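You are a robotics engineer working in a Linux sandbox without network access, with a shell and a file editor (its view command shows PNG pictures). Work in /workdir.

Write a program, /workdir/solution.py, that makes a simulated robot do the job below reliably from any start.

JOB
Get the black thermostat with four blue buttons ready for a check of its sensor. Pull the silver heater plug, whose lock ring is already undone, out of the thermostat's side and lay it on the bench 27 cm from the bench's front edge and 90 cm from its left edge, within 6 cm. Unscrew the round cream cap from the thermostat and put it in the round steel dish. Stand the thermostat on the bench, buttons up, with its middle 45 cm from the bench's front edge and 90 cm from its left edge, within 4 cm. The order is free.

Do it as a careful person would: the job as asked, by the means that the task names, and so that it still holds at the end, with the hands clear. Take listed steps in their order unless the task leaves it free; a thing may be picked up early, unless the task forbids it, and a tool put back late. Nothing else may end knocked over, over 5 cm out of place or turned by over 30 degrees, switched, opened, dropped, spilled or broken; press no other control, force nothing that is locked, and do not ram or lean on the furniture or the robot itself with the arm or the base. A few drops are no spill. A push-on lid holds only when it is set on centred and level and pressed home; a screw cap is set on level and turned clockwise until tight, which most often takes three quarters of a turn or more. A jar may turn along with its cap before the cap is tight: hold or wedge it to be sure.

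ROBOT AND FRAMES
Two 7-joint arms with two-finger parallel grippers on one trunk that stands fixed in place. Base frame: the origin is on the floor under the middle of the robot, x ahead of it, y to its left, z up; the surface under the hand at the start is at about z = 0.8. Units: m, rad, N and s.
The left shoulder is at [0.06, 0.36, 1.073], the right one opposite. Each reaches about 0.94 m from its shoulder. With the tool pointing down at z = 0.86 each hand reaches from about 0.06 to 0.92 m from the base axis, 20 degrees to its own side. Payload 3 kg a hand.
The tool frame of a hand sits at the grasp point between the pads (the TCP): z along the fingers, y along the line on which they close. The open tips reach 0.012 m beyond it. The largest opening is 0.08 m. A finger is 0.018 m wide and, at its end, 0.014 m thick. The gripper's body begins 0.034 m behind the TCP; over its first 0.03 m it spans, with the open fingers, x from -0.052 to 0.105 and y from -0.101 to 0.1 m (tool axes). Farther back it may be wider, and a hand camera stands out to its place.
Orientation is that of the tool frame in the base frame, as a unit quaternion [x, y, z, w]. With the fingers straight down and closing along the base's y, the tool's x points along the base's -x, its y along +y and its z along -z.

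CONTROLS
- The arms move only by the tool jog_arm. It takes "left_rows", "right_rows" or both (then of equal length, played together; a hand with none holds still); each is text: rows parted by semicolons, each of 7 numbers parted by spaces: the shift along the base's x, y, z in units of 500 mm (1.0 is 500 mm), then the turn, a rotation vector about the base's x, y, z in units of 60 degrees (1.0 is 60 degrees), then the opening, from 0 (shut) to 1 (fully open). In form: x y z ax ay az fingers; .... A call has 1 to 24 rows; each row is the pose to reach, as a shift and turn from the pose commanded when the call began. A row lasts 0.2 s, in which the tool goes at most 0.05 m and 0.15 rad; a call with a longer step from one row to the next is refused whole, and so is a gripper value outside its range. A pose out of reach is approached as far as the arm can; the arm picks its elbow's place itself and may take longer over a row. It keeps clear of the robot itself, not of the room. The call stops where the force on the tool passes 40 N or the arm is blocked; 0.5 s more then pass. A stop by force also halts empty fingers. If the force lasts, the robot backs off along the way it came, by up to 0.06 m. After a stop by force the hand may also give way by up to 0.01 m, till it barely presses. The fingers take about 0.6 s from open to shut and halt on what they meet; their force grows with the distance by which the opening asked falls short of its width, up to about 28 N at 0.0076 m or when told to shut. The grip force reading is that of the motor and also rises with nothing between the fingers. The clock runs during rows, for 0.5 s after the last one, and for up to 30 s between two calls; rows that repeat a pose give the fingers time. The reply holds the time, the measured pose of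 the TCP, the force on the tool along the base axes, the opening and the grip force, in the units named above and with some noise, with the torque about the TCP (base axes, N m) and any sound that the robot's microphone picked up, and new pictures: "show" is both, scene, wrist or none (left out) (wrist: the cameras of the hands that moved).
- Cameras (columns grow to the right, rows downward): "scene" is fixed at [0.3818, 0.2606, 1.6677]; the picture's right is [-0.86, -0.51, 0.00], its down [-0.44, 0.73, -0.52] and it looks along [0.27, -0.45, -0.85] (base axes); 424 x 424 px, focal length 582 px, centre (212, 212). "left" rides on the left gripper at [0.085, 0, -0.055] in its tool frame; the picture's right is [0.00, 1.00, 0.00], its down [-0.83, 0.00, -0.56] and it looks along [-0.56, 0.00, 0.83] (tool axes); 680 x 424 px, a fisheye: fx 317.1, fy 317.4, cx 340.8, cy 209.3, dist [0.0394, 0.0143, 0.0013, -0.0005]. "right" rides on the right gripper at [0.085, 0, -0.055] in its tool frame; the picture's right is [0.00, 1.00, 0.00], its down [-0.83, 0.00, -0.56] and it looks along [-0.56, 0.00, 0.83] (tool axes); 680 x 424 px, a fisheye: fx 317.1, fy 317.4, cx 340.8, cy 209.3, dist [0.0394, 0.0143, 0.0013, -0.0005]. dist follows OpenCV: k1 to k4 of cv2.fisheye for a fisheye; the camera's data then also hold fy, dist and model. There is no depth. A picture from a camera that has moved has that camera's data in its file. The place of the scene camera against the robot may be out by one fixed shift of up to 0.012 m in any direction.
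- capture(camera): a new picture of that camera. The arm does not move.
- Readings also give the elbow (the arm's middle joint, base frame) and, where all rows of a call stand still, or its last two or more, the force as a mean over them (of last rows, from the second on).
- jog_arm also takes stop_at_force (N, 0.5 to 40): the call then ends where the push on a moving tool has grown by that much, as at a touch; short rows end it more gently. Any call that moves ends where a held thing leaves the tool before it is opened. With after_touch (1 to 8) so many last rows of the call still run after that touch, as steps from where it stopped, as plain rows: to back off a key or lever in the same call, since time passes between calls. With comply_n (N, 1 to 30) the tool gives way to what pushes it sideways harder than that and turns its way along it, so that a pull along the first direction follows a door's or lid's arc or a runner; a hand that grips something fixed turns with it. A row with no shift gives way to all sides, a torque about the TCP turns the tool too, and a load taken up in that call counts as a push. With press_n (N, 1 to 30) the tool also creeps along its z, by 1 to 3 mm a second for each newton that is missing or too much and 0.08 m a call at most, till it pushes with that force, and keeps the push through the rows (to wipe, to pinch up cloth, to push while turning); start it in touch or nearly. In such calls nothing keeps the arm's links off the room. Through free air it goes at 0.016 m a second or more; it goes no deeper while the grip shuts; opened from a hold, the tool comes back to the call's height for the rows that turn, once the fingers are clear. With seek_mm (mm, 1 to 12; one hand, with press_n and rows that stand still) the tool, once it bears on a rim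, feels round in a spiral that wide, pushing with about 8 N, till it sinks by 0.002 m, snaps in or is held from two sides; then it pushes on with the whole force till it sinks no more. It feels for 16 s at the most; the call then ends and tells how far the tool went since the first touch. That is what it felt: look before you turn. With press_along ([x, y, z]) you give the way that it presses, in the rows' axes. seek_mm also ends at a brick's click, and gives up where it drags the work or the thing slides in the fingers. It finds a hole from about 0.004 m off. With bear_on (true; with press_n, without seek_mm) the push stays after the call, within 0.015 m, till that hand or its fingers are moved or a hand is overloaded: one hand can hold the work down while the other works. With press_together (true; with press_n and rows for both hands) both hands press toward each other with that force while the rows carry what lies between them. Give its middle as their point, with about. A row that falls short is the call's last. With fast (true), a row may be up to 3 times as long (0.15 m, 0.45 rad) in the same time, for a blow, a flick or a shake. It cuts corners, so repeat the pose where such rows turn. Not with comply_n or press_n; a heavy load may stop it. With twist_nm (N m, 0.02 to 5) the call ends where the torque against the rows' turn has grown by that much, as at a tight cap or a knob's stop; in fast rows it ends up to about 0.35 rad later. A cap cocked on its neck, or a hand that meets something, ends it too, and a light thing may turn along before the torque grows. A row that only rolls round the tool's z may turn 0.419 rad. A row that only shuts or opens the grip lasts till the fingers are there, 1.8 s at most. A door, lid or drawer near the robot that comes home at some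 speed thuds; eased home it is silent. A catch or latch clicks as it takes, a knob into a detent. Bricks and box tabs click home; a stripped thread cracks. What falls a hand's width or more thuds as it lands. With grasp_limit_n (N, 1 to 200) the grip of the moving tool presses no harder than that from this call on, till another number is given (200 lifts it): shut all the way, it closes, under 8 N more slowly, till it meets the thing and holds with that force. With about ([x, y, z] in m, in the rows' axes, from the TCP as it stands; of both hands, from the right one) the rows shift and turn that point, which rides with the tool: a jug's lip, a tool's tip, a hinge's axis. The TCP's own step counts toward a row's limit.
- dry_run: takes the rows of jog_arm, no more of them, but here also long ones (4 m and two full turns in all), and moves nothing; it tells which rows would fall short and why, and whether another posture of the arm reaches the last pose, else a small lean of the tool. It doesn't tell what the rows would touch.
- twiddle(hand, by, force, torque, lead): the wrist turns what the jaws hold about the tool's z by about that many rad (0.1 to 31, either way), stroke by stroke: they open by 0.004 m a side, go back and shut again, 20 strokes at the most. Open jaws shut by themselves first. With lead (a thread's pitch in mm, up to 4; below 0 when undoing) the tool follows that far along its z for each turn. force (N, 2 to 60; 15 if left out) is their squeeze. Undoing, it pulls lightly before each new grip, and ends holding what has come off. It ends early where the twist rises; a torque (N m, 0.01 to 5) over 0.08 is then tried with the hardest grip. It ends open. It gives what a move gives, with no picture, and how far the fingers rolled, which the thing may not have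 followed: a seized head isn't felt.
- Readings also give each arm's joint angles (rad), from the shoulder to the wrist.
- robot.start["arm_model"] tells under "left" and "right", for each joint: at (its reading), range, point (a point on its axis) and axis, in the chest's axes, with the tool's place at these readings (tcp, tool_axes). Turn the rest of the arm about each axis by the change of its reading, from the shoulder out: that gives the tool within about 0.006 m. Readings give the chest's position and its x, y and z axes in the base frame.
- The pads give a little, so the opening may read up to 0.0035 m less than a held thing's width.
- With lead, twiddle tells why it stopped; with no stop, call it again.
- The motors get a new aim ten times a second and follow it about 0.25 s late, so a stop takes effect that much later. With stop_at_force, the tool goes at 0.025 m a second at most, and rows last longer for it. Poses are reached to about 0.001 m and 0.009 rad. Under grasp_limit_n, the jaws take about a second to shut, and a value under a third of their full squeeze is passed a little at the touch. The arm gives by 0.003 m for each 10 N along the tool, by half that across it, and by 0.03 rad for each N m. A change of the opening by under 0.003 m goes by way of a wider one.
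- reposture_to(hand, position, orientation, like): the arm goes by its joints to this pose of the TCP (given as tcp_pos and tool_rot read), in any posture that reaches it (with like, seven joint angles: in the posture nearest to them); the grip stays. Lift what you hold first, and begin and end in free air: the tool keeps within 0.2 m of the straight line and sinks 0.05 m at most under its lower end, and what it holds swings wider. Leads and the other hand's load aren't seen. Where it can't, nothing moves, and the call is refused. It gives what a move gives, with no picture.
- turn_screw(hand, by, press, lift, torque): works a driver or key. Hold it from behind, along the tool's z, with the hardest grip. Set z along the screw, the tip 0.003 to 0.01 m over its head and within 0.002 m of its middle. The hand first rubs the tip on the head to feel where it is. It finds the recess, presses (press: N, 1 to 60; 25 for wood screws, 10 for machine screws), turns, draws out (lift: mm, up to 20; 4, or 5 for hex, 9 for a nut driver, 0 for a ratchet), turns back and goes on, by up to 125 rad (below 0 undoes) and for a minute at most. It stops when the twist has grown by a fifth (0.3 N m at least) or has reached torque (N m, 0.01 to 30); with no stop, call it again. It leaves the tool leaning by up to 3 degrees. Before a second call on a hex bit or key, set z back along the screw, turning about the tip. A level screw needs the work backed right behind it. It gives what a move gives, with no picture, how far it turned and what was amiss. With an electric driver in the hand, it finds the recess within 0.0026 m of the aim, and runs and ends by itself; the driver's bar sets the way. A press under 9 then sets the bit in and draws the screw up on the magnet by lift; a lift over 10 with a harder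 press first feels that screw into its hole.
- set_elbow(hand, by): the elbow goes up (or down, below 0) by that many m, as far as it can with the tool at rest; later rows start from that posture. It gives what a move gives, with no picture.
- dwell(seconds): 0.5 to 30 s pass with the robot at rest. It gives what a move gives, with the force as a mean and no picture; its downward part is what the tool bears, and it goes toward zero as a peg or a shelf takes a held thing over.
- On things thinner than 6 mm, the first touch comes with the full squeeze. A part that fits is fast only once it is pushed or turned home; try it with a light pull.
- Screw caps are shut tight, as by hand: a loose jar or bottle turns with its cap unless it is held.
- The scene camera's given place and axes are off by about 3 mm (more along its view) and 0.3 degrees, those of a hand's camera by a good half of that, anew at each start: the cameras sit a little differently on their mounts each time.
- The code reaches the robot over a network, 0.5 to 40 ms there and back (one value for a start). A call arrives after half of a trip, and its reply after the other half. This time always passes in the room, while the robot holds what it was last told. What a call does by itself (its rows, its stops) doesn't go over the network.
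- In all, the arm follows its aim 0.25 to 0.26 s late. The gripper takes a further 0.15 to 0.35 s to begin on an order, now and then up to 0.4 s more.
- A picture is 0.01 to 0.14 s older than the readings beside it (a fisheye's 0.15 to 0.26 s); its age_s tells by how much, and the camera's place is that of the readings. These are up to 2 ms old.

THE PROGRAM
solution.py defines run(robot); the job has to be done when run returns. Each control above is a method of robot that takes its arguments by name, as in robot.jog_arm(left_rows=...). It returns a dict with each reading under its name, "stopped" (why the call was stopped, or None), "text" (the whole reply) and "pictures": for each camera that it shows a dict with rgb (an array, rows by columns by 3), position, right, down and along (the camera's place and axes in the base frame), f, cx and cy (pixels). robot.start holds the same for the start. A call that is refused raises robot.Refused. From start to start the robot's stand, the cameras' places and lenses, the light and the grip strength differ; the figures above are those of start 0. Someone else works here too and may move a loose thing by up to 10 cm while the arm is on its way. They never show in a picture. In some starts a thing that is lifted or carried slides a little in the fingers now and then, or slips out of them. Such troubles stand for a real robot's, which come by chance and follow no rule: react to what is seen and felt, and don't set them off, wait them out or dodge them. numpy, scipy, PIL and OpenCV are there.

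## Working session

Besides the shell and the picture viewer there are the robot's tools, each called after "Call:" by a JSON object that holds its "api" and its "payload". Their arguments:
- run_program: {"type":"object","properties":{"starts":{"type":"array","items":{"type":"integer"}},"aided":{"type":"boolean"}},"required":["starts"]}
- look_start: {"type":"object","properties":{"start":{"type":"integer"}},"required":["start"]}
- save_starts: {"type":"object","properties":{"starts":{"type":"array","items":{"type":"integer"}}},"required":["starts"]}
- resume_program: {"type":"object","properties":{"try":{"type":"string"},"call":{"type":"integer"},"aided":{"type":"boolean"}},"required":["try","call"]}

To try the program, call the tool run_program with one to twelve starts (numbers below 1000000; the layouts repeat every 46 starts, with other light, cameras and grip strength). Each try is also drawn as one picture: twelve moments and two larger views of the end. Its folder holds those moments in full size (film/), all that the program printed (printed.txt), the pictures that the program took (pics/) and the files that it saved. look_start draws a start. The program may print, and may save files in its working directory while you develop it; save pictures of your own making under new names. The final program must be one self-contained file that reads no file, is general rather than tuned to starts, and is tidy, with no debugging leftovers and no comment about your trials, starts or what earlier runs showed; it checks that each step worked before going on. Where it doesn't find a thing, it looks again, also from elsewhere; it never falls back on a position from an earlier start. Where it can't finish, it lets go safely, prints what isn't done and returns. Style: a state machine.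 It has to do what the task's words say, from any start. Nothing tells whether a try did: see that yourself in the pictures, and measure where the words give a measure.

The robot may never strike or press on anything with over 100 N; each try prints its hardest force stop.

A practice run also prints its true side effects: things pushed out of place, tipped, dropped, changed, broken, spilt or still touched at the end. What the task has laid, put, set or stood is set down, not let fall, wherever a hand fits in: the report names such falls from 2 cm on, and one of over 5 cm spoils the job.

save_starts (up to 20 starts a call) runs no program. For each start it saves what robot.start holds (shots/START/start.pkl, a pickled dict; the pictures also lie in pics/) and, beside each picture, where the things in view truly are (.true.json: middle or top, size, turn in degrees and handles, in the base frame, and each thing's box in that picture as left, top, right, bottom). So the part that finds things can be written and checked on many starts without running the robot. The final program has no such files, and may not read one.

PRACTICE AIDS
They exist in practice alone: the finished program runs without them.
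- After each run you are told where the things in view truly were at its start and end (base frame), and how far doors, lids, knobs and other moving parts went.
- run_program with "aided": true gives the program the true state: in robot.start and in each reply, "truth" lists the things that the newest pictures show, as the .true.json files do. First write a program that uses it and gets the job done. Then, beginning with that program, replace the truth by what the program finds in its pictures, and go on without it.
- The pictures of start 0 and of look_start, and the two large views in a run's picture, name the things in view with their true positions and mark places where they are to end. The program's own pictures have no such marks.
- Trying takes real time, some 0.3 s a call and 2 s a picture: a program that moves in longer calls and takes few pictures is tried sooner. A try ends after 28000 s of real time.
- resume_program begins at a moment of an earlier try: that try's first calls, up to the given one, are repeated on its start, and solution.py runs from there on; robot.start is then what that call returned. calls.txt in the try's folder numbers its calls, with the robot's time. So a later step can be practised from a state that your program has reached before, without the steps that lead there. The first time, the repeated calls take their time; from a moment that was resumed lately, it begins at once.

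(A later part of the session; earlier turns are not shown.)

```bash
cd /workdir && head -c 29000 src/f_job.py
```

```text
# ---------------------------------------------------------------- the job

MOST_STEPS = 120
CASE_WIDTHS = (0.064, 0.075)
CAP_WIDTHS = (0.0415, 0.051)
PLUG_WIDTHS = (0.009, 0.021)
CAP_JAWS = 0.06
PLUG_JAWS = 0.032

SURVEY = [Pose(np.array(p), turn(Y, 20) @ DOWN)
          for p in ([0.45, 0.40, 1.12], [0.50, 0.72, 1.10], [0.44, 0.86, 1.15],
                    [0.38, 0.65, 1.20], [0.40, 0.25, 1.20])]
IN_FRONT = (0.62, 0.08)

# The left hand takes the case by its free end, leaning away from the cap and the buttons.
# It carries it just over the bench, so that it pushes a lead aside rather than lands on it.
CASE_GRIP = Pose(np.array([0, 0.040, 0.044]), turn(X, -28) @ axes(-Z, Y))
HOVER = 0.001

# For unscrewing, the case is tipped up on its edge where both arms reach it well.
WORK_PLACE = (0.643, 0.018)
WORK_YAW = -68
WORK_TILT = 38
HOLD_DOWN = 12
STROKE = (-5, 60)
FEWEST_STROKES, MOST_STROKES = 9, 40

# The cap goes into the dish edge first, so that the floor can strip it from a pad it clings to.
CAP_LEAN = 30
CAP_OFFSET = 0.037

# The plug is pulled with the case between the two places, where the leads lie slack.
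PULL_PLACE = (0.36, 0.85)
PLUG_GRIP = Pose(np.array([-0.006, -0.067, 0.034]), turn(X, 15) @ axes(-Z, -Y))
PLUG_PULL = 0.028
FINAL_YAW = 20

LOWEST_GRIP = 0.0145


def tipped(case, tilt):
    """The case tipped up on the bottom edge that lies opposite the cap."""
    edge = Pose(-CASE_HALF[0] * X, np.eye(3))
    return case @ Pose(edge.p, turn(Y, -tilt)) @ edge.inverse()


def leaning(heading, lean):
    """The tool pointing down, its camera toward a heading and its wrist leaning away from it."""
    return turn(Z, heading) @ turn(Y, -lean) @ axes(-Z, X)


def first_found(results):
    return next((result for result in results if result is not None), None)


class Job:
    """Each state is a method that returns the next one, or None at the end.

    The cap is "on", "held", "loose" or "done"; the plug is "in", "held", "loose" or "done".
    """

    def __init__(self, robot):
        self.robot = robot
        readings = dict(robot.start)
        self.left, self.right = (Hand(robot, side, readings) for side in ("left", "right"))
        self.bench = self.dish = self.case = self.cap = self.plug = None
        self.cap_is, self.plug_is, self.case_stands = "on", "in", False
        self.carrier = self.right
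        self.case_width = None
        self.strokes = 0
        self.cap_clings = False

    def run(self):
        state = self.decide
        for _ in range(MOST_STEPS):
            try:
                state = state()
            except (Trouble, self.robot.Refused) as trouble:
                print(f"{state.__name__}: {trouble}")
                state = self.recover
            if state is None:
                return
        self.give_up()

    def decide(self):
        if self.bench is None or self.dish is None:
            return self.survey
        if self.cap_is == "held":
            return self.put_cap
        if self.cap_is == "loose":
            return self.check_cap
        if self.plug_is == "held":
            return self.lay_plug
        if self.cap_is == "on" or self.plug_is == "in" or not self.case_stands:
            return self.grip_case
        if self.plug_is == "loose":
            return self.check_plug
        return self.check_case

    def recover(self):
        """Take stock; set the case down and park each hand that isn't carrying anything."""
        if self.cap_is == "held" and not self.carrier.holds(CAP_WIDTHS):
            self.cap_is, self.cap = "loose", self.carrier.pose.p
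        if self.plug_is == "held" and not self.right.holds(PLUG_WIDTHS):
            self.plug_is, self.plug = "loose", self.right.pose.p
        for hand in (self.right, self.left):
            if not self.carries(hand):
                self.clear(hand)
        return self.decide

    def give_up(self):
        for hand in (self.right, self.left):
            try:
                if self.carries(hand):
                    hand.lower(LOWEST_GRIP, 4)
                self.clear(hand)
            except (Trouble, self.robot.Refused) as trouble:
                print(f"give_up: {trouble}")
        parts = {"the cap into the dish": self.cap_is == "done",
                 "the plug to its place": self.plug_is == "done",
                 "the thermostat to its place": self.case_stands}
        print("Not done:", "; ".join(part for part in parts if not parts[part]) or "the last check")

    def carries(self, hand):
        return (self.cap_is == "held" and hand is self.carrier
                or self.plug_is == "held" and hand is self.right)

    def clear(self, hand):
        if hand is self.left and hand.holds(CASE_WIDTHS):
            self.set_case_down()
        if hand.jaws == 0:
            hand.let_go()
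        hand.park()

    def place(self, distances):
        """The point at these distances from the bench's front and left edges."""
        return self.bench.point([distances[0], -distances[1], 0])

    def scene(self):
        return Picture(self.robot.capture(camera="scene")["pictures"]["scene"])

    def survey(self):
        self.right.park()
        pictures = []
        for pose in SURVEY:
            pictures.append(self.left.look_from(pose, jaws=FULL_OPENING))
            if self.dish is None:
                self.dish = find_dish(pictures[-1], IN_FRONT, 0.38)
            if self.bench is None and len(pictures) >= 3:
                self.bench = find_bench(pictures)
            if self.bench is not None and self.dish is not None:
                return self.decide
        raise Trouble("the bench's edges or the dish can't be made out")

    # ------------------------------------------------------------ the thermostat

    def spot_case(self):
        """Find the case roughly: with the fixed camera, or else with the left hand's."""
        last = self.case

        def find(picture):
            unmoved = last and find_case(picture, last.p, 0.03, last.yaw)
            return unmoved or find_case(picture, IN_FRONT, 0.4)

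        views = self.left.views(last.p if last else IN_FRONT, (0.32, 0.22, 0.42))
        case = first_found(map(find, chain([self.scene()], views)))
        if case is None:
            raise Trouble("the thermostat isn't to be seen standing buttons up")
        self.case = case

    def measure_case(self):
        """Two looks a quarter turn apart, between which the camera's own offset cancels."""
        case = self.case
        pairs = ([view_of(case.point(PANEL), case.yaw + heading, lean, 0.2) for heading in (0, -90)]
                 for lean in (36, 48, 58, 25))
        poses = first_found(pair for pair in pairs if self.left.reaches(*pair))
        if poses is None:
            raise Trouble("the thermostat is out of the left hand's reach")
        a, b = (find_case(self.left.look_from(pose, jaws=FULL_OPENING), case.p, 0.05, case.yaw)
                for pose in poses)
        if a is None or b is None or gap(a.p, b.p) > 0.012 or gap(a.p, case.p) > 0.025:
            raise Trouble("the thermostat isn't where it was first seen")
        self.case = on_bench(pivot(a.p, b.p, Z, -90), b.yaw)

    def grip_case(self):
        left, self.case_stands = self.left, False
        self.spot_case()
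        self.measure_case()
        grip = self.case @ CASE_GRIP
        picture = left.look_from(grip.shifted(0.075 * Z + 0.01 * self.case.R[:, 1]))
        seen = find_case(picture, self.case.p, 0.03, self.case.yaw)
        if seen is None or gap(seen.p, self.case.p) > 0.011 or abs(wrapped(seen.yaw - self.case.yaw)) > 4:
            raise Trouble("the thermostat isn't where it was measured")
        left.home_in(grip.backed(0.03), within=0.002)
        left.home_in(grip, stop_at_force=6)
        left.shut()
        self.case_width = left.opening
        if not left.holds(CASE_WIDTHS):
            raise Trouble("the thermostat isn't between the fingers")
        if self.cap_is == "on":
            return self.present_cap
        if self.plug_is != "in":
            return self.stand_case
        handy = (gap(self.case.p, self.place(PULL_PLACE)) < 0.03
                 and abs(wrapped(self.case.yaw - self.bench.yaw)) < 15)
        return self.pull_plug if handy else self.bring_case

    def held_case(self):
        """Where the case in the left hand would stand on the bench, and how far it is tipped."""
        held = self.left.aim @ CASE_GRIP.inverse()
        tilt = np.degrees(np.arcsin(held.R[2, 0]))
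        level = tipped(held, -tilt)
        return on_bench(level.p, level.yaw), tilt

    def carry_case(self, *stops):
        """Bring the held case through places and tilts, its lowest edge just over the bench."""
        self.left.ease_off()
        stages = [self.held_case()]
        for case, tilt in stops:
            start, start_tilt = stages[-1]
            stages += [(way, start_tilt) for way in between(start, case, 0.015, 0.1)]
            parts = np.linspace(start_tilt, tilt, int(abs(tilt - start_tilt) / 6) + 2)
            stages += [(case, part) for part in parts[1:]]
        poses = [tipped(case.shifted(HOVER * Z), tilt) @ CASE_GRIP for case, tilt in stages]
        arrived = all(self.left.play(poses[k:k + 24]) for k in range(0, len(poses), 24))
        self.case = self.held_case()[0]
        if not arrived or not self.left.holds(CASE_WIDTHS):
            raise Trouble("the thermostat didn't come along")

    def level_case(self):
        """Draw a tipped case back from whatever has got under it, and set it level and square."""
        case, tilt = self.held_case()
        if tilt > 3:
            back = case.shifted(-0.05 * case.R[:, 0])
            self.carry_case((back, 0), (on_bench(back.p, self.bench.yaw), 0))

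    def check_hold(self):
        if abs(self.left.opening - self.case_width) > 0.0008:
            raise Trouble("the thermostat has turned in the fingers")

    def set_case_down(self):
        self.level_case()
        self.left.lower(CASE_GRIP.p[2] - 0.002, 5)
        self.left.let_go()

    def bring_case(self):
        self.level_case()
        self.carry_case((on_bench(self.place(PULL_PLACE), self.bench.yaw), 0))
        self.clear(self.left)
        return self.decide

    def stand_case(self):
        self.carry_case((on_bench(self.place(CASE_PLACE), self.bench.yaw + FINAL_YAW), 0))
        self.clear(self.left)
        self.case_stands = True
        return self.decide

    def check_case(self):
        self.spot_case()
        if gap(self.case.p, self.place(CASE_PLACE)) > 0.025:
            self.case_stands, self.plug_is = False, "loose"
            raise Trouble("the thermostat isn't at its place")
        self.left.park()
        print("Done: the cap is in the dish; the plug and the thermostat are at their places.")

    # ------------------------------------------------------------ the cap

    def present_cap(self):
        y = np.clip(self.dish[1] - 0.18, WORK_PLACE[1] - 0.07, WORK_PLACE[1])
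        self.carry_case((on_bench((WORK_PLACE[0], y), WORK_YAW), WORK_TILT))
        self.check_hold()
        self.left.bear_down(HOLD_DOWN)
        return self.unscrew

    def unscrew(self):
        right, case = self.right, self.left.aim @ CASE_GRIP.inverse()
        axis, middle = case.R[:, 0], case.point(CAP_MIDDLE)

        def on_axis(out, roll):
            return Pose(middle + axis * out, case.R @ turn(X, roll) @ axes(-X, -Y))

        right.move(on_axis(0.145, STROKE[1]), jaws=CAP_JAWS)
        a, b = (find_cap_on_neck(right.look_from(on_axis(0.065, roll), sweep=0.3), case)
                for roll in STROKE[::-1])
        if a is None and b is None and self.strokes >= FEWEST_STROKES - 1:
            self.cap_is, self.cap = "loose", middle
        seen = None if a is None or b is None else pivot(a, b, axis, STROKE[0] - STROKE[1])
        if seen is None or np.linalg.norm(seen - middle) > 0.01:
            raise Trouble("the cap isn't where the left hand should be holding it")
        middle = seen
        right.move(on_axis(0.02, STROKE[0]))
        right.home_in(on_axis(0, STROKE[0]), stop_at_force=6)
        while True:
            right.shut()
            self.check_hold()
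            if not right.holds(CAP_WIDTHS):
                raise Trouble("the cap isn't between the fingers")
            right.move(on_axis(0, STROKE[1]), sweep=0.3 if self.strokes else 0.125, settle=3, twist_nm=1.6)
            self.strokes += 1
            sideways = right.force - axis * (right.force @ axis)
            if self.strokes >= FEWEST_STROKES and self.rock_off(on_axis(0, STROKE[1])):
                break
            if self.strokes >= MOST_STROKES:
                return self.give_up
            if np.linalg.norm(sideways) > 1.5:
                middle = middle + 0.0003 * sideways
            right.let_go()
            right.home_in(on_axis(0, STROKE[0]), within=0.0015, sweep=0.3)
        self.cap_is, self.carrier = "held", right
        right.move(on_axis(0.05, STROKE[1]), stride=0.02)
        for aside in ([-0.02, -0.15, 0.11], [-0.09, -0.14, 0.04]):
            right.move(Pose(self.case.p + aside, leaning(220, 0)))
        if not right.holds(CAP_WIDTHS):
            raise Trouble("the cap has left the fingers")
        return self.bring_case

    def rock_off(self, seat):
        """Past its thread the cap still clings to the neck: rock it under a light pull."""
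        right = self.right
        for pull in (0.008, 0.012, 0.016):
            drawn = seat.backed(pull)
            right.play([Pose(drawn.p, drawn.R @ turn(X, 6 * side))
                        for side in (0, 1, 1, 0, -1, -1, 0, 1, 1, 0, -1, -1, 0, 0, 0, 0)])
            if not right.holds(CAP_WIDTHS):
                raise Trouble("the fingers have come off the cap")
            if right.force @ seat.R[:, 2] < 2:
                return True
        right.move(seat, settle=1)
        return False

    def look_into_dish(self, hand):
        """Find the dish anew; gives a picture from straight above it."""
        hand.rise(0.07)
        for height, reach in ((0.075, 0.13), (0.075, 0.13), (0.2, 0.25), (0.075, 0.13), (0.3, 0.4)):
            poses = [Pose(self.dish + turn(Z, heading) @ [-0.056, 0, height], leaning(heading, CAP_LEAN))
                     for heading in (135, 100, 170, 70)]
            pose = next(filter(hand.reaches, poses), None)
            if pose is None:
                return None
            picture = hand.look_from(pose)
            seen = find_dish(picture, self.dish, reach)
            if seen is not None:
                moved, self.dish = gap(seen, self.dish), seen
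                if moved < 0.02 and height < 0.1:
                    return picture
        raise Trouble("the dish isn't where it was")

    def put_cap(self):
        hand = self.carrier
        picture = self.look_into_dish(hand)
        headings = free_headings(picture, self.dish, CAP_OFFSET) if picture else []
        spots = (Pose(self.dish + turn(Z, heading) @ [CAP_OFFSET - 0.004, 0, 0.07],
                      leaning(heading, CAP_LEAN)) for heading in headings)
        spot = next(filter(hand.reaches, spots), None)
        if spot is None:
            return self.pass_cap
        seen = find_dish(hand.look_from(spot), self.dish, 0.13)
        if seen is None or gap(seen, self.dish) > 0.01:
            raise Trouble("the dish isn't where it was measured")
        if not hand.holds(CAP_WIDTHS):
            raise Trouble("the cap has left the fingers")
        hand.home_in(spot.shifted(seen - self.dish - 0.025 * Z), within=0.0015)
        self.dish = seen
        self.set_cap_down(DISH_FLOOR[0])
        return self.check_cap

    def set_cap_down(self, floor):
        """Leave the cap on a floor at this height, and feel that it hasn't come up again."""
        hand = self.carrier
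        hand.shut(10)
        hand.lower(floor + LOWEST_GRIP + 0.001, 5)
        self.cap_is, self.cap = "loose", hand.pose.p
        hand.let_go()
        if self.cap_clings:
            hand.rub_down(floor + LOWEST_GRIP)
        hand.rise(floor + 0.038)
        hand.shut(10)
        self.cap_clings = hand.holds(CAP_WIDTHS)
        if self.cap_clings:
            self.cap_is = "held"
            raise Trouble("the cap clings to a finger")
        hand.rise(0.08)

    def pass_cap(self):
        """Lay the cap on the bench for the other hand, which reaches the dish."""
        hand = self.carrier
        hand.move(Pose(self.place((PLUG_PLACE[0] - 0.1, PLUG_PLACE[1])) + 0.06 * Z,
                       leaning(135, CAP_LEAN)))
        self.set_cap_down(0)
        hand.park()
        self.carrier = self.left if hand is self.right else self.right
        return self.check_cap

    def check_cap(self):
        """See where the cap has got to."""
        hand = self.carrier
        for picture in hand.views(self.cap):
            dish = find_dish(picture, self.dish, 0.13)
            if dish is not None and find_loose_cap(picture, dish, 0.05, DISH_FLOOR[0]) is not None:
                self.cap_is = "done"
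                hand.park()
                return self.decide
            cap = find_loose_cap(picture, self.cap, 0.35)
            if cap is not None and gap(cap, self.dish if dish is None else dish) > DISH_RIM[1]:
                self.cap = cap
                return self.fetch_cap
        self.cap_is = "on"
        raise Trouble("the cap isn't to be seen in the dish or on the bench")

    def fetch_cap(self):
        self.pick_up(self.carrier, self.cap, range(0, 360, 15), CAP_JAWS + 0.006, CAP_WIDTHS,
                     lambda picture: find_loose_cap(picture, self.cap, 0.03))
        self.cap_is = "held"
        return self.put_cap

    def room_for(self, grip, jaws):
        """How far the fingers and the gripper's body stay from the case and the dish."""
        fingers = [[x, side * (jaws / 2 + y), 0.012]
                   for x in (-0.009, 0.009) for y in (0, 0.016) for side in (-1, 1)]
        body = [[x, y, -0.034] for x in (-0.02, 0.02) for y in np.linspace(-0.1, 0.1, 11)]
        points = grip.point(fingers + body + [[-0.052, -0.02, -0.034], [-0.052, 0.02, -0.034]])
        heights = points[:, 2] - BENCH_Z
        return min(np.maximum(off_case(self.case, points), heights - PANEL[2]).min(),
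                   np.maximum(gap(points, self.dish) - DISH_RIM[1], heights - DISH_RIM[0]).min(), 0.02)

    def pick_up(self, hand, place, headings, jaws, widths, find):
        """Take a small thing from the bench; find tells where it is in a last picture."""
        grips = [Pose(on_bench(place, 0, LOWEST_GRIP).p, leaning(heading, 0)) for heading in headings]
        grips.sort(key=lambda grip: (-round(self.room_for(grip, jaws), 3),
                                     abs(wrapped(grip.yaw - hand.bearing(place) - 180))))
        grip = next(filter(hand.reaches, grips), None)
        if grip is None or self.room_for(grip, jaws) < 0.002:
            raise Trouble(f"the {hand.side} hand can't get at it")
        hand.move(grip.backed(0.11), jaws=jaws)
        seen = find(hand.look_from(grip.backed(0.07)))
        if seen is None:
            raise Trouble("it isn't where it was first seen")
        hand.home_in(Pose(on_bench(seen, 0, 0.035).p, grip.R), within=0.0015)
        hand.lower(LOWEST_GRIP, 5)
        hand.shut(14)
        if not hand.holds(widths):
            raise Trouble("it isn't between the fingers")
        hand.rise(0.03)

    # ------------------------------------------------------------ the plug

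    def pull_plug(self):
        right, case = self.right, self.case
        grip = case @ PLUG_GRIP
        right.move(grip.backed(0.15), jaws=PLUG_JAWS)
        right.home_in(grip.backed(0.03), within=0.002)
        right.home_in(grip, stop_at_force=6)
        right.shut()
        self.plug_is, self.plug = "loose", grip.p
        if not right.holds(PLUG_WIDTHS):
            raise Trouble("the plug isn't between the fingers")
        right.move(grip.shifted(case.R @ [0, -PLUG_PULL, 0]), stride=0.004, settle=3)
        if not right.holds(PLUG_WIDTHS):
            raise Trouble("the plug has left the fingers")
        if np.linalg.norm(right.force) > 6:
            self.plug_is = "in"
            right.move(grip, stride=0.01)
            raise Trouble("the plug doesn't come")
        self.plug_is = "held"
        right.move(Pose(grip.p + case.R @ [-0.07, -0.035, -0.005], grip.R), stride=0.025)
        right.move(Pose(right.aim.p, turn(Z, -50) @ grip.R))
        return self.lay_plug

    def lay_plug(self):
        right = self.right
        right.move(Pose(self.place(PLUG_PLACE) + 0.028 * Z, right.aim.R), stride=0.025)
        if not right.holds(PLUG_WIDTHS):
            raise Trouble("the plug has left the fingers")
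        right.lower(LOWEST_GRIP + 0.001, 4)
        self.plug_is, self.plug = "loose", right.pose.p
        right.let_go(0.018)
        right.park()
        return self.stand_case if self.left.holds(CASE_WIDTHS) else self.decide

    def check_plug(self):
        """See where the plug has got to: first where it was let go, then farther off."""
        plug = first_found(find_plug(pictures, self.plug, reach, self.case)
                           for pictures in pairwise(self.right.views(self.plug))
                           for reach in (0.05, 0.14))
        if plug is None:
            self.plug_is = "in"
            raise Trouble("the plug isn't to be seen on the bench")
        if gap(plug.p, self.place(PLUG_PLACE)) < 0.04:
            self.plug_is = "done"
            self.right.park()
            return self.decide

        def find(picture):
            seen = find_plug([picture], plug.p, 0.02, self.case)
            return seen and seen.p

        self.plug = plug.p
        self.pick_up(self.right, plug.p, (plug.yaw, plug.yaw + 180), PLUG_JAWS + 0.008, PLUG_WIDTHS, find)
        self.plug_is = "held"
        return self.lay_plug


def run(robot):
    Job(robot).run()
```

Call:
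{"api": "run_program", "payload": {"starts": [100,101,102,103,104,105,106,107,108,109], "aided": false}}

```text
start 100: the program ran to its end; ended at 224 s after 144 calls; force stops 0; side effects: none; picture: runs/050_start100/film.png
truly, at the start (base frame, m): heater plug middle [0.764, -0.013, 0.832], turned 104.0 degrees; sensor housing middle [0.812, 0.051, 0.829], slid to 0.0 (shut 0.0, open 0.0); thermostat middle [0.77, 0.05, 0.828], turned -90.0 degrees; nut middle [0.548, 0.268, 0.818], turned -70.0 degrees; nut middle [0.558, 0.236, 0.818], turned -40.0 degrees; nut middle [0.522, 0.242, 0.818], turned -90.0 degrees; steel parts dish middle [0.54, 0.25, 0.821], turned -90.0 degrees; fan lock ring middle [0.715, -0.225, 0.808], turned to 360.0 degrees (shut 0.0, open 360.0); fan plug middle [0.716, -0.236, 0.807], turned 11.0 degrees; heater lead middle [0.745, 0.122, 0.805]; heater lock ring middle [0.764, -0.002, 0.832], turned to 360.0 degrees (shut 0.0, open 360.0); warming plate middle [0.815, 0.41, 0.808], turned -90.0 degrees; sensor cap middle [0.825, 0.051, 0.829], turned -90.0 degrees; capacitor middle [0.9, 0.265, 0.807], turned -60.0 degrees; terminal block middle [0.92, 0.295, 0.805], turned -78.0 degrees; supply lead middle [0.829, -0.009, 0.807]
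truly, at the end (base frame, m): heater plug middle [0.689, 0.009, 0.808], turned -180.0 degrees; sensor housing middle [0.902, 0.015, 0.829], slid to 0.0 (shut 0.0, open 0.0); thermostat middle [0.863, 0.0, 0.828], turned -70.0 degrees; work bench top [0.8, 0.05, 0.8], turned -90.0 degrees; cross screwdriver middle [0.72, 0.65, 0.815], turned -78.0 degrees; fan plug middle [0.716, -0.236, 0.807], turned 11.0 degrees; sensor cap middle [0.51, 0.274, 0.822], turned -63.0 degrees; fan lock ring middle [0.715, -0.225, 0.808], turned to 360.0 degrees (shut 0.0, open 360.0); nut middle [0.543, 0.269, 0.818], turned -66.0 degrees
truly, parts that move: sensor housing slides from 0 (shut) to 0 (open) mm: 0 at the start, 0 to 0 on the way, 0 at the end; fan lock ring turns from 0 (shut) to 360 (open) degrees: 360 at the start, 360 to 360 on the way, 360 at the end; heater lock ring turns from 0 (shut) to 360 (open) degrees: 360 at the start, 360 to 360 on the way, 360 at the end; unit button slides from 0 (shut) to 2 (open) mm: -0 at the start, -0 to -0 on the way, -0 at the end; down arrow button slides from 0 (shut) to 1 (open) mm: -0 at the start, -0 to -0 on the way, -0 at the end; up arrow button slides from 0 (shut) to 1 (open) mm: -0 at the start, -0 to -0 on the way, -0 at the end; power button slides from 0 (shut) to 1 (open) mm: -0 at the start, -0 to -0 on the way, -0 at the end; settings button slides from 0 (shut) to 1 (open) mm: -0 at the start, -0 to -0 on the way, -0 at the end
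Done: the cap is in the dish; the plug and the thermostat are at their places.

start 101: the program ran to its end; ended at 221 s after 141 calls; force stops 1, the hardest at 40 N; side effects: none; picture: runs/050_start101/film.png
truly, at the start (base frame, m): heater plug middle [0.714, -0.013, 0.832], turned 104.0 degrees; sensor housing middle [0.762, 0.051, 0.829], slid to 0.0 (shut 0.0, open 0.0); thermostat middle [0.72, 0.05, 0.828], turned -90.0 degrees; nut middle [0.508, 0.236, 0.818], turned -40.0 degrees; nut middle [0.472, 0.242, 0.818], turned -90.0 degrees; nut middle [0.498, 0.268, 0.818], turned -70.0 degrees; steel parts dish middle [0.49, 0.25, 0.821], turned -90.0 degrees; fan lock ring middle [0.665, -0.225, 0.808], turned to 360.0 degrees (shut 0.0, open 360.0); fan plug middle [0.666, -0.236, 0.807], turned 11.0 degrees; heater lead middle [0.695, 0.122, 0.805]; heater lock ring middle [0.714, -0.002, 0.832], turned to 360.0 degrees (shut 0.0, open 360.0); sensor cap middle [0.775, 0.051, 0.829], turned -90.0 degrees; fan lead middle [0.782, -0.432, 0.802]
truly, at the end (base frame, m): heater plug middle [0.636, 0.001, 0.807], turned 172.0 degrees; sensor housing middle [0.848, 0.011, 0.829], slid to 0.0 (shut 0.0, open 0.0); thermostat middle [0.81, -0.004, 0.828], turned -70.0 degrees; work bench top [0.75, 0.05, 0.8], turned -90.0 degrees; cross screwdriver middle [0.67, 0.65, 0.815], turned -78.0 degrees; fan plug middle [0.666, -0.236, 0.807], turned 11.0 degrees; fan lock ring middle [0.665, -0.225, 0.808], turned to 360.0 degrees (shut 0.0, open 360.0); sensor cap middle [0.462, 0.276, 0.822], turned -65.0 degrees; nut middle [0.496, 0.269, 0.818], turned -68.0 degrees
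truly, parts that move: sensor housing slides from 0 (shut) to 0 (open) mm: 0 at the start, 0 to 0 on the way, 0 at the end; fan lock ring turns from 0 (shut) to 360 (open) degrees: 360 at the start, 360 to 360 on the way, 360 at the end; heater lock ring turns from 0 (shut) to 360 (open) degrees: 360 at the start, 358.4 to 360 on the way, 358.4 at the end; unit button slides from 0 (shut) to 2 (open) mm: -0 at the start, -0 to -0 on the way, -0 at the end; power button slides from 0 (shut) to 1 (open) mm: -0 at the start, -0 to -0 on the way, -0 at the end; down arrow button slides from 0 (shut) to 1 (open) mm: -0 at the start, -0 to -0 on the way, -0 at the end; settings button slides from 0 (shut) to 1 (open) mm: -0 at the start, -0 to -0 on the way, -0 at the end; up arrow button slides from 0 (shut) to 1 (open) mm: -0 at the start, -0 to -0 on the way, -0 at the end
Done: the cap is in the dish; the plug and the thermostat are at their places.

start 102: the program ran to its end; ended at 242 s after 160 calls; force stops 0; side effects: none; picture: runs/050_start102/film.png
truly, at the start (base frame, m): heater plug middle [0.664, -0.013, 0.832], turned 104.0 degrees; sensor housing middle [0.712, 0.051, 0.829], slid to 0.0 (shut 0.0, open 0.0); thermostat middle [0.67, 0.05, 0.828], turned -90.0 degrees; fan lock ring middle [0.615, -0.225, 0.808], turned to 360.0 degrees (shut 0.0, open 360.0); fan plug middle [0.616, -0.236, 0.807], turned 11.0 degrees; heater lead middle [0.645, 0.122, 0.805]; capacitor middle [0.8, 0.265, 0.807], turned -60.0 degrees; warming plate middle [0.715, 0.41, 0.808], turned -90.0 degrees; nut middle [0.458, 0.236, 0.818], turned -40.0 degrees; heater lock ring middle [0.664, -0.002, 0.832], turned to 360.0 degrees (shut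 0.0, open 360.0); terminal block middle [0.82, 0.295, 0.805], turned -78.0 degrees; nut middle [0.448, 0.268, 0.818], turned -70.0 degrees; sensor cap middle [0.725, 0.051, 0.829], turned -90.0 degrees; fan lead middle [0.732, -0.432, 0.802]; steel parts dish middle [0.44, 0.25, 0.821], turned -90.0 degrees; nut middle [0.422, 0.242, 0.818], turned -90.0 degrees
truly, at the end (base frame, m): heater plug middle [0.593, 0.007, 0.807], turned 175.0 degrees; sensor housing middle [0.798, 0.012, 0.832], slid to 0.0 (shut 0.0, open 0.0); thermostat middle [0.759, -0.004, 0.83], turned -69.0 degrees; work bench top [0.7, 0.05, 0.8], turned -90.0 degrees; cross screwdriver middle [0.62, 0.65, 0.815], turned -78.0 degrees; fan plug middle [0.616, -0.236, 0.807], turned 11.0 degrees; fan lock ring middle [0.615, -0.225, 0.808], turned to 360.0 degrees (shut 0.0, open 360.0); sensor cap middle [0.407, 0.279, 0.822], turned -65.0 degrees; nut middle [0.443, 0.272, 0.818], turned -70.0 degrees; fan lead middle [0.732, -0.432, 0.802]; pencil middle [0.68, -0.562, 0.804], turned -4.0 degrees; warming plate middle [0.715, 0.409, 0.808], turned -90.0 degrees; steel parts dish middle [0.435, 0.254, 0.821], turned -90.0 degrees
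truly, parts that move: sensor housing slides from 0 (shut) to 0 (open) mm: 0 at the start, 0 to 0 on the way, 0 at the end; fan lock ring turns from 0 (shut) to 360 (open) degrees: 360 at the start, 360 to 360 on the way, 360 at the end; heater lock ring turns from 0 (shut) to 360 (open) degrees: 360 at the start, 360 to 360 on the way, 360 at the end; unit button slides from 0 (shut) to 2 (open) mm: -0 at the start, -0 to -0 on the way, -0 at the end; socket switch turns from -12 (shut) to 12 (open) degrees: 12 at the start, 12 to 12 on the way, 12 at the end; down arrow button slides from 0 (shut) to 1 (open) mm: -0 at the start, -0 to -0 on the way, -0 at the end; up arrow button slides from 0 (shut) to 1 (open) mm: -0 at the start, -0 to -0 on the way, -0 at the end; power button slides from 0 (shut) to 1 (open) mm: -0 at the start, -0 to -0 on the way, -0 at the end
put_cap: the cap clings to a finger
Done: the cap is in the dish; the plug and the thermostat are at their places.

start 103: the program ran to its end; ended at 229 s after 147 calls; force stops 0; side effects: none; picture: runs/050_start103/film.png
truly, at the start (base frame, m): heater plug middle [0.714, -0.063, 0.832], turned 104.0 degrees; sensor housing middle [0.762, 0.001, 0.829], slid to 0.0 (shut 0.0, open 0.0); thermostat middle [0.72, 0.0, 0.828], turned -90.0 degrees; heater lead middle [0.695, 0.072, 0.805]; nut middle [0.508, 0.186, 0.818], turned -40.0 degrees; nut middle [0.498, 0.218, 0.818], turned -70.0 degrees; steel parts dish middle [0.49, 0.2, 0.821], turned -90.0 degrees; nut middle [0.472, 0.192, 0.818], turned -90.0 degrees; capacitor middle [0.85, 0.215, 0.807], turned -60.0 degrees; fan lock ring middle [0.665, -0.275, 0.808], turned to 360.0 degrees (shut 0.0,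 open 360.0); fan plug middle [0.666, -0.286, 0.807], turned 11.0 degrees; sensor cap middle [0.775, 0.001, 0.829], turned -90.0 degrees; warming plate middle [0.765, 0.36, 0.808], turned -90.0 degrees; terminal block middle [0.87, 0.245, 0.805], turned -78.0 degrees; heater lock ring middle [0.714, -0.052, 0.832], turned to 360.0 degrees (shut 0.0, open 360.0); power adapter middle [0.963, 0.16, 0.843], turned -90.0 degrees
truly, at the end (base frame, m): heater plug middle [0.642, -0.04, 0.807], turned 174.0 degrees; sensor housing middle [0.849, -0.035, 0.829], slid to 0.0 (shut 0.0, open 0.0); thermostat middle [0.81, -0.05, 0.828], turned -70.0 degrees; work bench top [0.75, 0.0, 0.8], turned -90.0 degrees; cross screwdriver middle [0.67, 0.6, 0.815], turned -78.0 degrees; fan plug middle [0.666, -0.286, 0.807], turned 11.0 degrees; fan lock ring middle [0.665, -0.275, 0.808], turned to 360.0 degrees (shut 0.0, open 360.0)
truly, parts that move: sensor housing slides from 0 (shut) to 0 (open) mm: 0 at the start, 0 to 0 on the way, 0 at the end; fan lock ring turns from 0 (shut) to 360 (open) degrees: 360 at the start, 360 to 360 on the way, 360 at the end; heater lock ring turns from 0 (shut) to 360 (open) degrees: 360 at the start, 360 to 360 on the way, 360 at the end; unit button slides from 0 (shut) to 2 (open) mm: -0 at the start, -0 to -0 on the way, -0 at the end; power button slides from 0 (shut) to 1 (open) mm: -0 at the start, -0 to -0 on the way, -0 at the end; down arrow button slides from 0 (shut) to 1 (open) mm: -0 at the start, -0 to -0 on the way, -0 at the end; settings button slides from 0 (shut) to 1 (open) mm: -0 at the start, -0 to -0 on the way, -0 at the end; up arrow button slides from 0 (shut) to 1 (open) mm: -0 at the start, -0 to -0 on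 the way, -0 at the end
Done: the cap is in the dish; the plug and the thermostat are at their places.

start 104: the program ran to its end; ended at 219 s after 138 calls; force stops 0; side effects: none; picture: runs/050_start104/film.png
truly, at the start (base frame, m): heater plug middle [0.714, 0.037, 0.832], turned 104.0 degrees; sensor housing middle [0.762, 0.101, 0.829], slid to 0.0 (shut 0.0, open 0.0); thermostat middle [0.72, 0.1, 0.828], turned -90.0 degrees; fan lock ring middle [0.665, -0.175, 0.808], turned to 360.0 degrees (shut 0.0, open 360.0); fan plug middle [0.666, -0.186, 0.807], turned 11.0 degrees; nut middle [0.508, 0.286, 0.818], turned -40.0 degrees; nut middle [0.472, 0.292, 0.818], turned -90.0 degrees; nut middle [0.498, 0.318, 0.818], turned -70.0 degrees; steel parts dish middle [0.49, 0.3, 0.821], turned -90.0 degrees; heater lock ring middle [0.714, 0.048, 0.832], turned to 360.0 degrees (shut 0.0, open 360.0); heater lead middle [0.695, 0.172, 0.805]; supply lead middle [0.779, 0.041, 0.807]; fan lead middle [0.782, -0.382, 0.802]; sensor cap middle [0.775, 0.101, 0.829], turned -90.0 degrees; unit button middle [0.915, -0.07, 0.858], slid to -0.0 (shut 0.0, open 0.002); fan rotor middle [0.914, -0.299, 0.856], turned to -0.0 degrees (shut 0.0, open 360.0)
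truly, at the end (base frame, m): heater plug middle [0.64, 0.07, 0.808], turned -159.0 degrees; sensor housing middle [0.851, 0.06, 0.829], slid to 0.0 (shut 0.0, open 0.0); thermostat middle [0.812, 0.046, 0.828], turned -71.0 degrees; work bench top [0.75, 0.1, 0.8], turned -90.0 degrees; sensor cap middle [0.46, 0.326, 0.822], turned -94.0 degrees; cross screwdriver middle [0.67, 0.7, 0.815], turned -78.0 degrees; nut middle [0.494, 0.318, 0.818], turned -67.0 degrees; fan plug middle [0.666, -0.186, 0.807], turned 11.0 degrees; steel parts dish middle [0.487, 0.3, 0.821], turned -87.0 degrees; nut middle [0.47, 0.291, 0.818], turned -87.0 degrees; fan lock ring middle [0.665, -0.175, 0.808], turned to 360.0 degrees (shut 0.0, open 360.0); nut middle [0.506, 0.287, 0.818], turned -37.0 degrees
truly, parts that move: sensor housing slides from 0 (shut) to 0 (open) mm: 0 at the start, 0 to 0 on the way, 0 at the end; fan lock ring turns from 0 (shut) to 360 (open) degrees: 360 at the start, 360 to 360 on the way, 360 at the end; heater lock ring turns from 0 (shut) to 360 (open) degrees: 360 at the start, 359.9 to 360 on the way, 360 at the end; unit button slides from 0 (shut) to 2 (open) mm: -0 at the start, -0 to -0 on the way, -0 at the end; fan rotor turns from 0 (shut) to 360 (open) degrees: -0 at the start, -0 to -0 on the way, -0 at the end; power button slides from 0 (shut) to 1 (open) mm: -0 at the start, -0 to -0 on the way, -0 at the end; down arrow button slides from 0 (shut) to 1 (open) mm: -0 at the start, -0 to -0 on the way, -0 at the end; settings button slides from 0 (shut) to 1 (open) mm: -0 at the start, -0 to -0 on the way, -0 at the end
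Done: the cap is in the dish; the plug and the thermostat are at their places.

start 105: the program ran to its end; ended at 219 s after 144 calls; force stops 0; side effects: none; picture: runs/050_start105/film.png
truly, at the start (base frame, m): heater plug middle [0.764, -0.013, 0.832], turned 104.0 degrees; sensor housing middle [0.812, 0.051, 0.829], slid to 0.0 (shut 0.0, open 0.0); thermostat middle [0.77, 0.05, 0.828], turned -90.0 degrees; fan lock ring middle [0.715, -0.225, 0.808], turned to 360.0 degrees (shut 0.0, open 360.0); fan plug middle [0.716, -0.236, 0.807], turned 11.0 degrees; nut middle [0.522, 0.242, 0.818], turned -90.0 degrees; nut middle [0.548, 0.268, 0.818], turned -70.0 degrees; nut middle [0.558, 0.236, 0.818], turned -40.0 degrees; steel parts dish middle [0.54, 0.25, 0.821], turned -90.0 degrees; heater lock ring middle [0.764, -0.002, 0.832], turned to 360.0 degrees (shut 0.0, open 360.0); fan lead middle [0.832, -0.432, 0.802]; supply lead middle [0.829, -0.009, 0.807]; heater lead middle [0.745, 0.122, 0.805]; sensor cap middle [0.825, 0.051, 0.829], turned -90.0 degrees; unit button middle [0.965, -0.12, 0.858], slid to -0.0 (shut 0.0, open 0.002); fan rotor middle [0.964, -0.349, 0.856], turned to -0.0 degrees (shut 0.0, open 360.0)
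truly, at the end (base frame, m): heater plug middle [0.686, 0.006, 0.807], turned 174.0 degrees; sensor housing middle [0.898, 0.011, 0.829], slid to 0.0 (shut 0.0, open 0.0); thermostat middle [0.859, -0.004, 0.828], turned -70.0 degrees; work bench top [0.8, 0.05, 0.8], turned -90.0 degrees; cross screwdriver middle [0.72, 0.65, 0.815], turned -78.0 degrees; fan plug middle [0.716, -0.236, 0.807], turned 11.0 degrees; sensor cap middle [0.514, 0.28, 0.822], turned -72.0 degrees; fan lock ring middle [0.715, -0.225, 0.808], turned to 360.0 degrees (shut 0.0, open 360.0); nut middle [0.547, 0.269, 0.818], turned -74.0 degrees
truly, parts that move: sensor housing slides from 0 (shut) to 0 (open) mm: 0 at the start, 0 to 0 on the way, 0 at the end; fan lock ring turns from 0 (shut) to 360 (open) degrees: 360 at the start, 360 to 360 on the way, 360 at the end; heater lock ring turns from 0 (shut) to 360 (open) degrees: 360 at the start, 360 to 360 on the way, 360 at the end; unit button slides from 0 (shut) to 2 (open) mm: -0 at the start, -0 to -0 on the way, -0 at the end; fan rotor turns from 0 (shut) to 360 (open) degrees: -0 at the start, -0 to -0 on the way, -0 at the end; power button slides from 0 (shut) to 1 (open) mm: -0 at the start, -0 to -0 on the way, -0 at the end; down arrow button slides from 0 (shut) to 1 (open) mm: -0 at the start, -0 to -0 on the way, -0 at the end; settings button slides from 0 (shut) to 1 (open) mm: -0 at the start, -0 to -0 on the way, -0 at the end
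Done: the cap is in the dish; the plug and the thermostat are at their places.

start 106: the program ran to its end; ended at 218 s after 145 calls; force stops 0; side effects: none; picture: runs/050_start106/film.png
truly, at the start (base frame, m): heater plug middle [0.714, -0.013, 0.832], turned 104.0 degrees; sensor housing middle [0.762, 0.051, 0.829], slid to 0.0 (shut 0.0, open 0.0); thermostat middle [0.72, 0.05, 0.828], turned -90.0 degrees; work bench top [0.75, 0.05, 0.8], turned -90.0 degrees; nut middle [0.498, 0.268, 0.818], turned -70.0 degrees; nut middle [0.508, 0.236, 0.818], turned -40.0 degrees; nut middle [0.472, 0.242, 0.818], turned -90.0 degrees; steel parts dish middle [0.49, 0.25, 0.821], turned -90.0 degrees; fan lock ring middle [0.665, -0.225, 0.808], turned to 360.0 degrees (shut 0.0, open 360.0); fan plug middle [0.666, -0.236, 0.807], turned 11.0 degrees; heater lead middle [0.695, 0.122, 0.805]; warming plate middle [0.765, 0.41, 0.808], turned -90.0 degrees; heater lock ring middle [0.714, -0.002, 0.832], turned to 360.0 degrees (shut 0.0, open 360.0); sensor cap middle [0.775, 0.051, 0.829], turned -90.0 degrees; capacitor middle [0.85, 0.265, 0.807], turned -60.0 degrees; terminal block middle [0.87, 0.295, 0.805], turned -78.0 degrees
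truly, at the end (base frame, m): heater plug middle [0.635, 0.0, 0.807], turned 162.0 degrees; sensor housing middle [0.85, 0.016, 0.829], slid to 0.0 (shut 0.0, open 0.0); thermostat middle [0.812, 0.001, 0.828], turned -70.0 degrees; work bench top [0.75, 0.05, 0.8], turned -90.0 degrees; cross screwdriver middle [0.67, 0.65, 0.815], turned -78.0 degrees; fan plug middle [0.666, -0.236, 0.807], turned 11.0 degrees; fan lock ring middle [0.665, -0.225, 0.808], turned to 360.0 degrees (shut 0.0, open 360.0); sensor cap middle [0.46, 0.281, 0.822], turned -68.0 degrees; nut middle [0.496, 0.271, 0.818], turned -74.0 degrees; steel parts dish middle [0.487, 0.254, 0.821], turned -94.0 degrees
truly, parts that move: sensor housing slides from 0 (shut) to 0 (open) mm: 0 at the start, 0 to 0 on the way, 0 at the end; fan lock ring turns from 0 (shut) to 360 (open) degrees: 360 at the start, 360 to 360 on the way, 360 at the end; heater lock ring turns from 0 (shut) to 360 (open) degrees: 360 at the start, 360 to 360 on the way, 360 at the end; unit button slides from 0 (shut) to 2 (open) mm: -0 at the start, -0 to -0 on the way, -0 at the end; power button slides from 0 (shut) to 1 (open) mm: -0 at the start, -0 to -0 on the way, -0 at the end; down arrow button slides from 0 (shut) to 1 (open) mm: -0 at the start, -0 to -0 on the way, -0 at the end; settings button slides from 0 (shut) to 1 (open) mm: -0 at the start, -0 to -0 on the way, -0 at the end; up arrow button slides from 0 (shut) to 1 (open) mm: -0 at the start, -0 to -0 on the way, -0 at the end
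Done: the cap is in the dish; the plug and the thermostat are at their places.

start 107: the program ran to its end; ended at 237 s after 157 calls; force stops 0; side effects: none; picture: runs/050_start107/film.png
truly, at the start (base frame, m): heater plug middle [0.664, -0.013, 0.832], turned 104.0 degrees; sensor housing middle [0.712, 0.051, 0.829], slid to 0.0 (shut 0.0, open 0.0); thermostat middle [0.67, 0.05, 0.828], turned -90.0 degrees; fan plug middle [0.616, -0.236, 0.807], turned 11.0 degrees; fan lock ring middle [0.615, -0.225, 0.808], turned to 360.0 degrees (shut 0.0, open 360.0); nut middle [0.458, 0.236, 0.818], turned -40.0 degrees; heater lead middle [0.645, 0.122, 0.805]; nut middle [0.448, 0.268, 0.818], turned -70.0 degrees; steel parts dish middle [0.44, 0.25, 0.821], turned -90.0 degrees; nut middle [0.422, 0.242, 0.818], turned -90.0 degrees; sensor cap middle [0.725, 0.051, 0.829], turned -90.0 degrees; heater lock ring middle [0.664, -0.002, 0.832], turned to 360.0 degrees (shut 0.0, open 360.0); capacitor middle [0.8, 0.265, 0.807], turned -60.0 degrees; fan lead middle [0.732, -0.432, 0.802]; warming plate middle [0.715, 0.41, 0.808], turned -90.0 degrees; supply lead middle [0.729, -0.009, 0.807]
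truly, at the end (base frame, m): heater plug middle [0.593, 0.005, 0.807], turned 179.0 degrees; sensor housing middle [0.799, 0.01, 0.832], slid to 0.0 (shut 0.0, open 0.0); thermostat middle [0.76, -0.005, 0.83], turned -70.0 degrees; work bench top [0.7, 0.05, 0.8], turned -90.0 degrees; cross screwdriver middle [0.62, 0.65, 0.815], turned -78.0 degrees; fan plug middle [0.616, -0.236, 0.807], turned 11.0 degrees; fan lock ring middle [0.615, -0.225, 0.808], turned to 360.0 degrees (shut 0.0, open 360.0); sensor cap middle [0.411, 0.282, 0.822], turned -72.0 degrees; fan lead middle [0.732, -0.432, 0.802]; nut middle [0.445, 0.271, 0.818], turned -68.0 degrees; pencil middle [0.68, -0.562, 0.804], turned -4.0 degrees; warming plate middle [0.715, 0.409, 0.808], turned -90.0 degrees; steel parts dish middle [0.435, 0.254, 0.821], turned -90.0 degrees
truly, parts that move: sensor housing slides from 0 (shut) to 0 (open) mm: 0 at the start, 0 to 0 on the way, 0 at the end; fan lock ring turns from 0 (shut) to 360 (open) degrees: 360 at the start, 360 to 360 on the way, 360 at the end; heater lock ring turns from 0 (shut) to 360 (open) degrees: 360 at the start, 360 to 360 on the way, 360 at the end; unit button slides from 0 (shut) to 2 (open) mm: -0 at the start, -0 to -0 on the way, -0 at the end; down arrow button slides from 0 (shut) to 1 (open) mm: -0 at the start, -0 to -0 on the way, -0 at the end; power button slides from 0 (shut) to 1 (open) mm: -0 at the start, -0 to -0 on the way, -0 at the end; up arrow button slides from 0 (shut) to 1 (open) mm: -0 at the start, -0 to -0 on the way, -0 at the end; settings button slides from 0 (shut) to 1 (open) mm: -0 at the start, -0 to -0 on the way, -0 at the end
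put_cap: the cap clings to a finger
Done: the cap is in the dish; the plug and the thermostat are at their places.

start 108: the program ran to its end; ended at 235 s after 155 calls; force stops 0; side effects: none; picture: runs/050_start108/film.png
truly, at the start (base frame, m): heater plug middle [0.714, -0.063, 0.832], turned 104.0 degrees; sensor housing middle [0.762, 0.001, 0.829], slid to 0.0 (shut 0.0, open 0.0); thermostat middle [0.72, 0.0, 0.828], turned -90.0 degrees; nut middle [0.508, 0.186, 0.818], turned -40.0 degrees; nut middle [0.498, 0.218, 0.818], turned -70.0 degrees; steel parts dish middle [0.49, 0.2, 0.821], turned -90.0 degrees; nut middle [0.472, 0.192, 0.818], turned -90.0 degrees; fan lock ring middle [0.665, -0.275, 0.808], turned to 360.0 degrees (shut 0.0, open 360.0); fan plug middle [0.666, -0.286, 0.807], turned 11.0 degrees; heater lead middle [0.695, 0.072, 0.805]; heater lock ring middle [0.714, -0.052, 0.832], turned to 360.0 degrees (shut 0.0, open 360.0); sensor cap middle [0.775, 0.001, 0.829], turned -90.0 degrees; warming plate middle [0.765, 0.36, 0.808], turned -90.0 degrees; capacitor middle [0.85, 0.215, 0.807], turned -60.0 degrees; terminal block middle [0.87, 0.245, 0.805], turned -78.0 degrees; supply lead middle [0.779, -0.059, 0.807]
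truly, at the end (base frame, m): heater plug middle [0.634, -0.05, 0.807], turned 164.0 degrees; sensor housing middle [0.847, -0.039, 0.829], slid to 0.0 (shut 0.0, open 0.0); thermostat middle [0.808, -0.054, 0.828], turned -70.0 degrees; work bench top [0.75, 0.0, 0.8], turned -90.0 degrees; cross screwdriver middle [0.67, 0.6, 0.815], turned -78.0 degrees; fan plug middle [0.666, -0.286, 0.807], turned 11.0 degrees; fan lock ring middle [0.665, -0.275, 0.808], turned to 360.0 degrees (shut 0.0, open 360.0)
truly, parts that move: sensor housing slides from 0 (shut) to 0 (open) mm: 0 at the start, 0 to 0 on the way, 0 at the end; fan lock ring turns from 0 (shut) to 360 (open) degrees: 360 at the start, 360 to 360 on the way, 360 at the end; heater lock ring turns from 0 (shut) to 360 (open) degrees: 360 at the start, 360 to 360 on the way, 360 at the end; unit button slides from 0 (shut) to 2 (open) mm: -0 at the start, -0 to -0 on the way, -0 at the end; power button slides from 0 (shut) to 1 (open) mm: -0 at the start, -0 to -0 on the way, -0 at the end; down arrow button slides from 0 (shut) to 1 (open) mm: -0 at the start, -0 to -0 on the way, -0 at the end; settings button slides from 0 (shut) to 1 (open) mm: -0 at the start, -0 to -0 on the way, -0 at the end; up arrow button slides from 0 (shut) to 1 (open) mm: -0 at the start, -0 to -0 on the way, -0 at the end
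put_cap: the cap clings to a finger
Done: the cap is in the dish; the plug and the thermostat are at their places.

start 109: the program ran to its end; ended at 216 s after 140 calls; force stops 0; side effects: none; picture: runs/050_start109/film.png
truly, at the start (base frame, m): heater plug middle [0.714, 0.037, 0.832], turned 104.0 degrees; sensor housing middle [0.762, 0.101, 0.829], slid to 0.0 (shut 0.0, open 0.0); thermostat middle [0.72, 0.1, 0.828], turned -90.0 degrees; nut middle [0.508, 0.286, 0.818], turned -40.0 degrees; nut middle [0.472, 0.292, 0.818], turned -90.0 degrees; nut middle [0.498, 0.318, 0.818], turned -70.0 degrees; steel parts dish middle [0.49, 0.3, 0.821], turned -90.0 degrees; fan lock ring middle [0.665, -0.175, 0.808], turned to 360.0 degrees (shut 0.0, open 360.0); fan plug middle [0.666, -0.186, 0.807], turned 11.0 degrees; heater lead middle [0.695, 0.172, 0.805]; heater lock ring middle [0.714, 0.048, 0.832], turned to 360.0 degrees (shut 0.0, open 360.0); sensor cap middle [0.775, 0.101, 0.829], turned -90.0 degrees; warming plate middle [0.765, 0.46, 0.808], turned -90.0 degrees; supply lead middle [0.779, 0.041, 0.807]; capacitor middle [0.85, 0.315, 0.807], turned -60.0 degrees; fan lead middle [0.782, -0.382, 0.802]
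truly, at the end (base frame, m): heater plug middle [0.633, 0.066, 0.807], turned -176.0 degrees; sensor housing middle [0.848, 0.062, 0.829], slid to 0.0 (shut 0.0, open 0.0); thermostat middle [0.809, 0.047, 0.828], turned -71.0 degrees; work bench top [0.75, 0.1, 0.8], turned -90.0 degrees; sensor cap middle [0.463, 0.326, 0.822], turned -72.0 degrees; cross screwdriver middle [0.67, 0.7, 0.815], turned -78.0 degrees; nut middle [0.495, 0.319, 0.818], turned -66.0 degrees; fan plug middle [0.666, -0.186, 0.807], turned 11.0 degrees; steel parts dish middle [0.487, 0.3, 0.821], turned -87.0 degrees; fan lock ring middle [0.665, -0.175, 0.808], turned to 360.0 degrees (shut 0.0, open 360.0); nut middle [0.47, 0.292, 0.818], turned -87.0 degrees; nut middle [0.506, 0.287, 0.818], turned -37.0 degrees
truly, parts that move: sensor housing slides from 0 (shut) to 0 (open) mm: 0 at the start, 0 to 0 on the way, 0 at the end; fan lock ring turns from 0 (shut) to 360 (open) degrees: 360 at the start, 360 to 360 on the way, 360 at the end; heater lock ring turns from 0 (shut) to 360 (open) degrees: 360 at the start, 360 to 360 on the way, 360 at the end; unit button slides from 0 (shut) to 2 (open) mm: -0 at the start, -0 to -0 on the way, -0 at the end; down arrow button slides from 0 (shut) to 1 (open) mm: -0 at the start, -0 to -0 on the way, -0 at the end; power button slides from 0 (shut) to 1 (open) mm: -0 at the start, -0 to -0 on the way, -0 at the end; up arrow button slides from 0 (shut) to 1 (open) mm: -0 at the start, -0 to -0 on the way, -0 at the end; settings button slides from 0 (shut) to 1 (open) mm: -0 at the start, -0 to -0 on the way, -0 at the end
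Done: the cap is in the dish; the plug and the thermostat are at their places.
```

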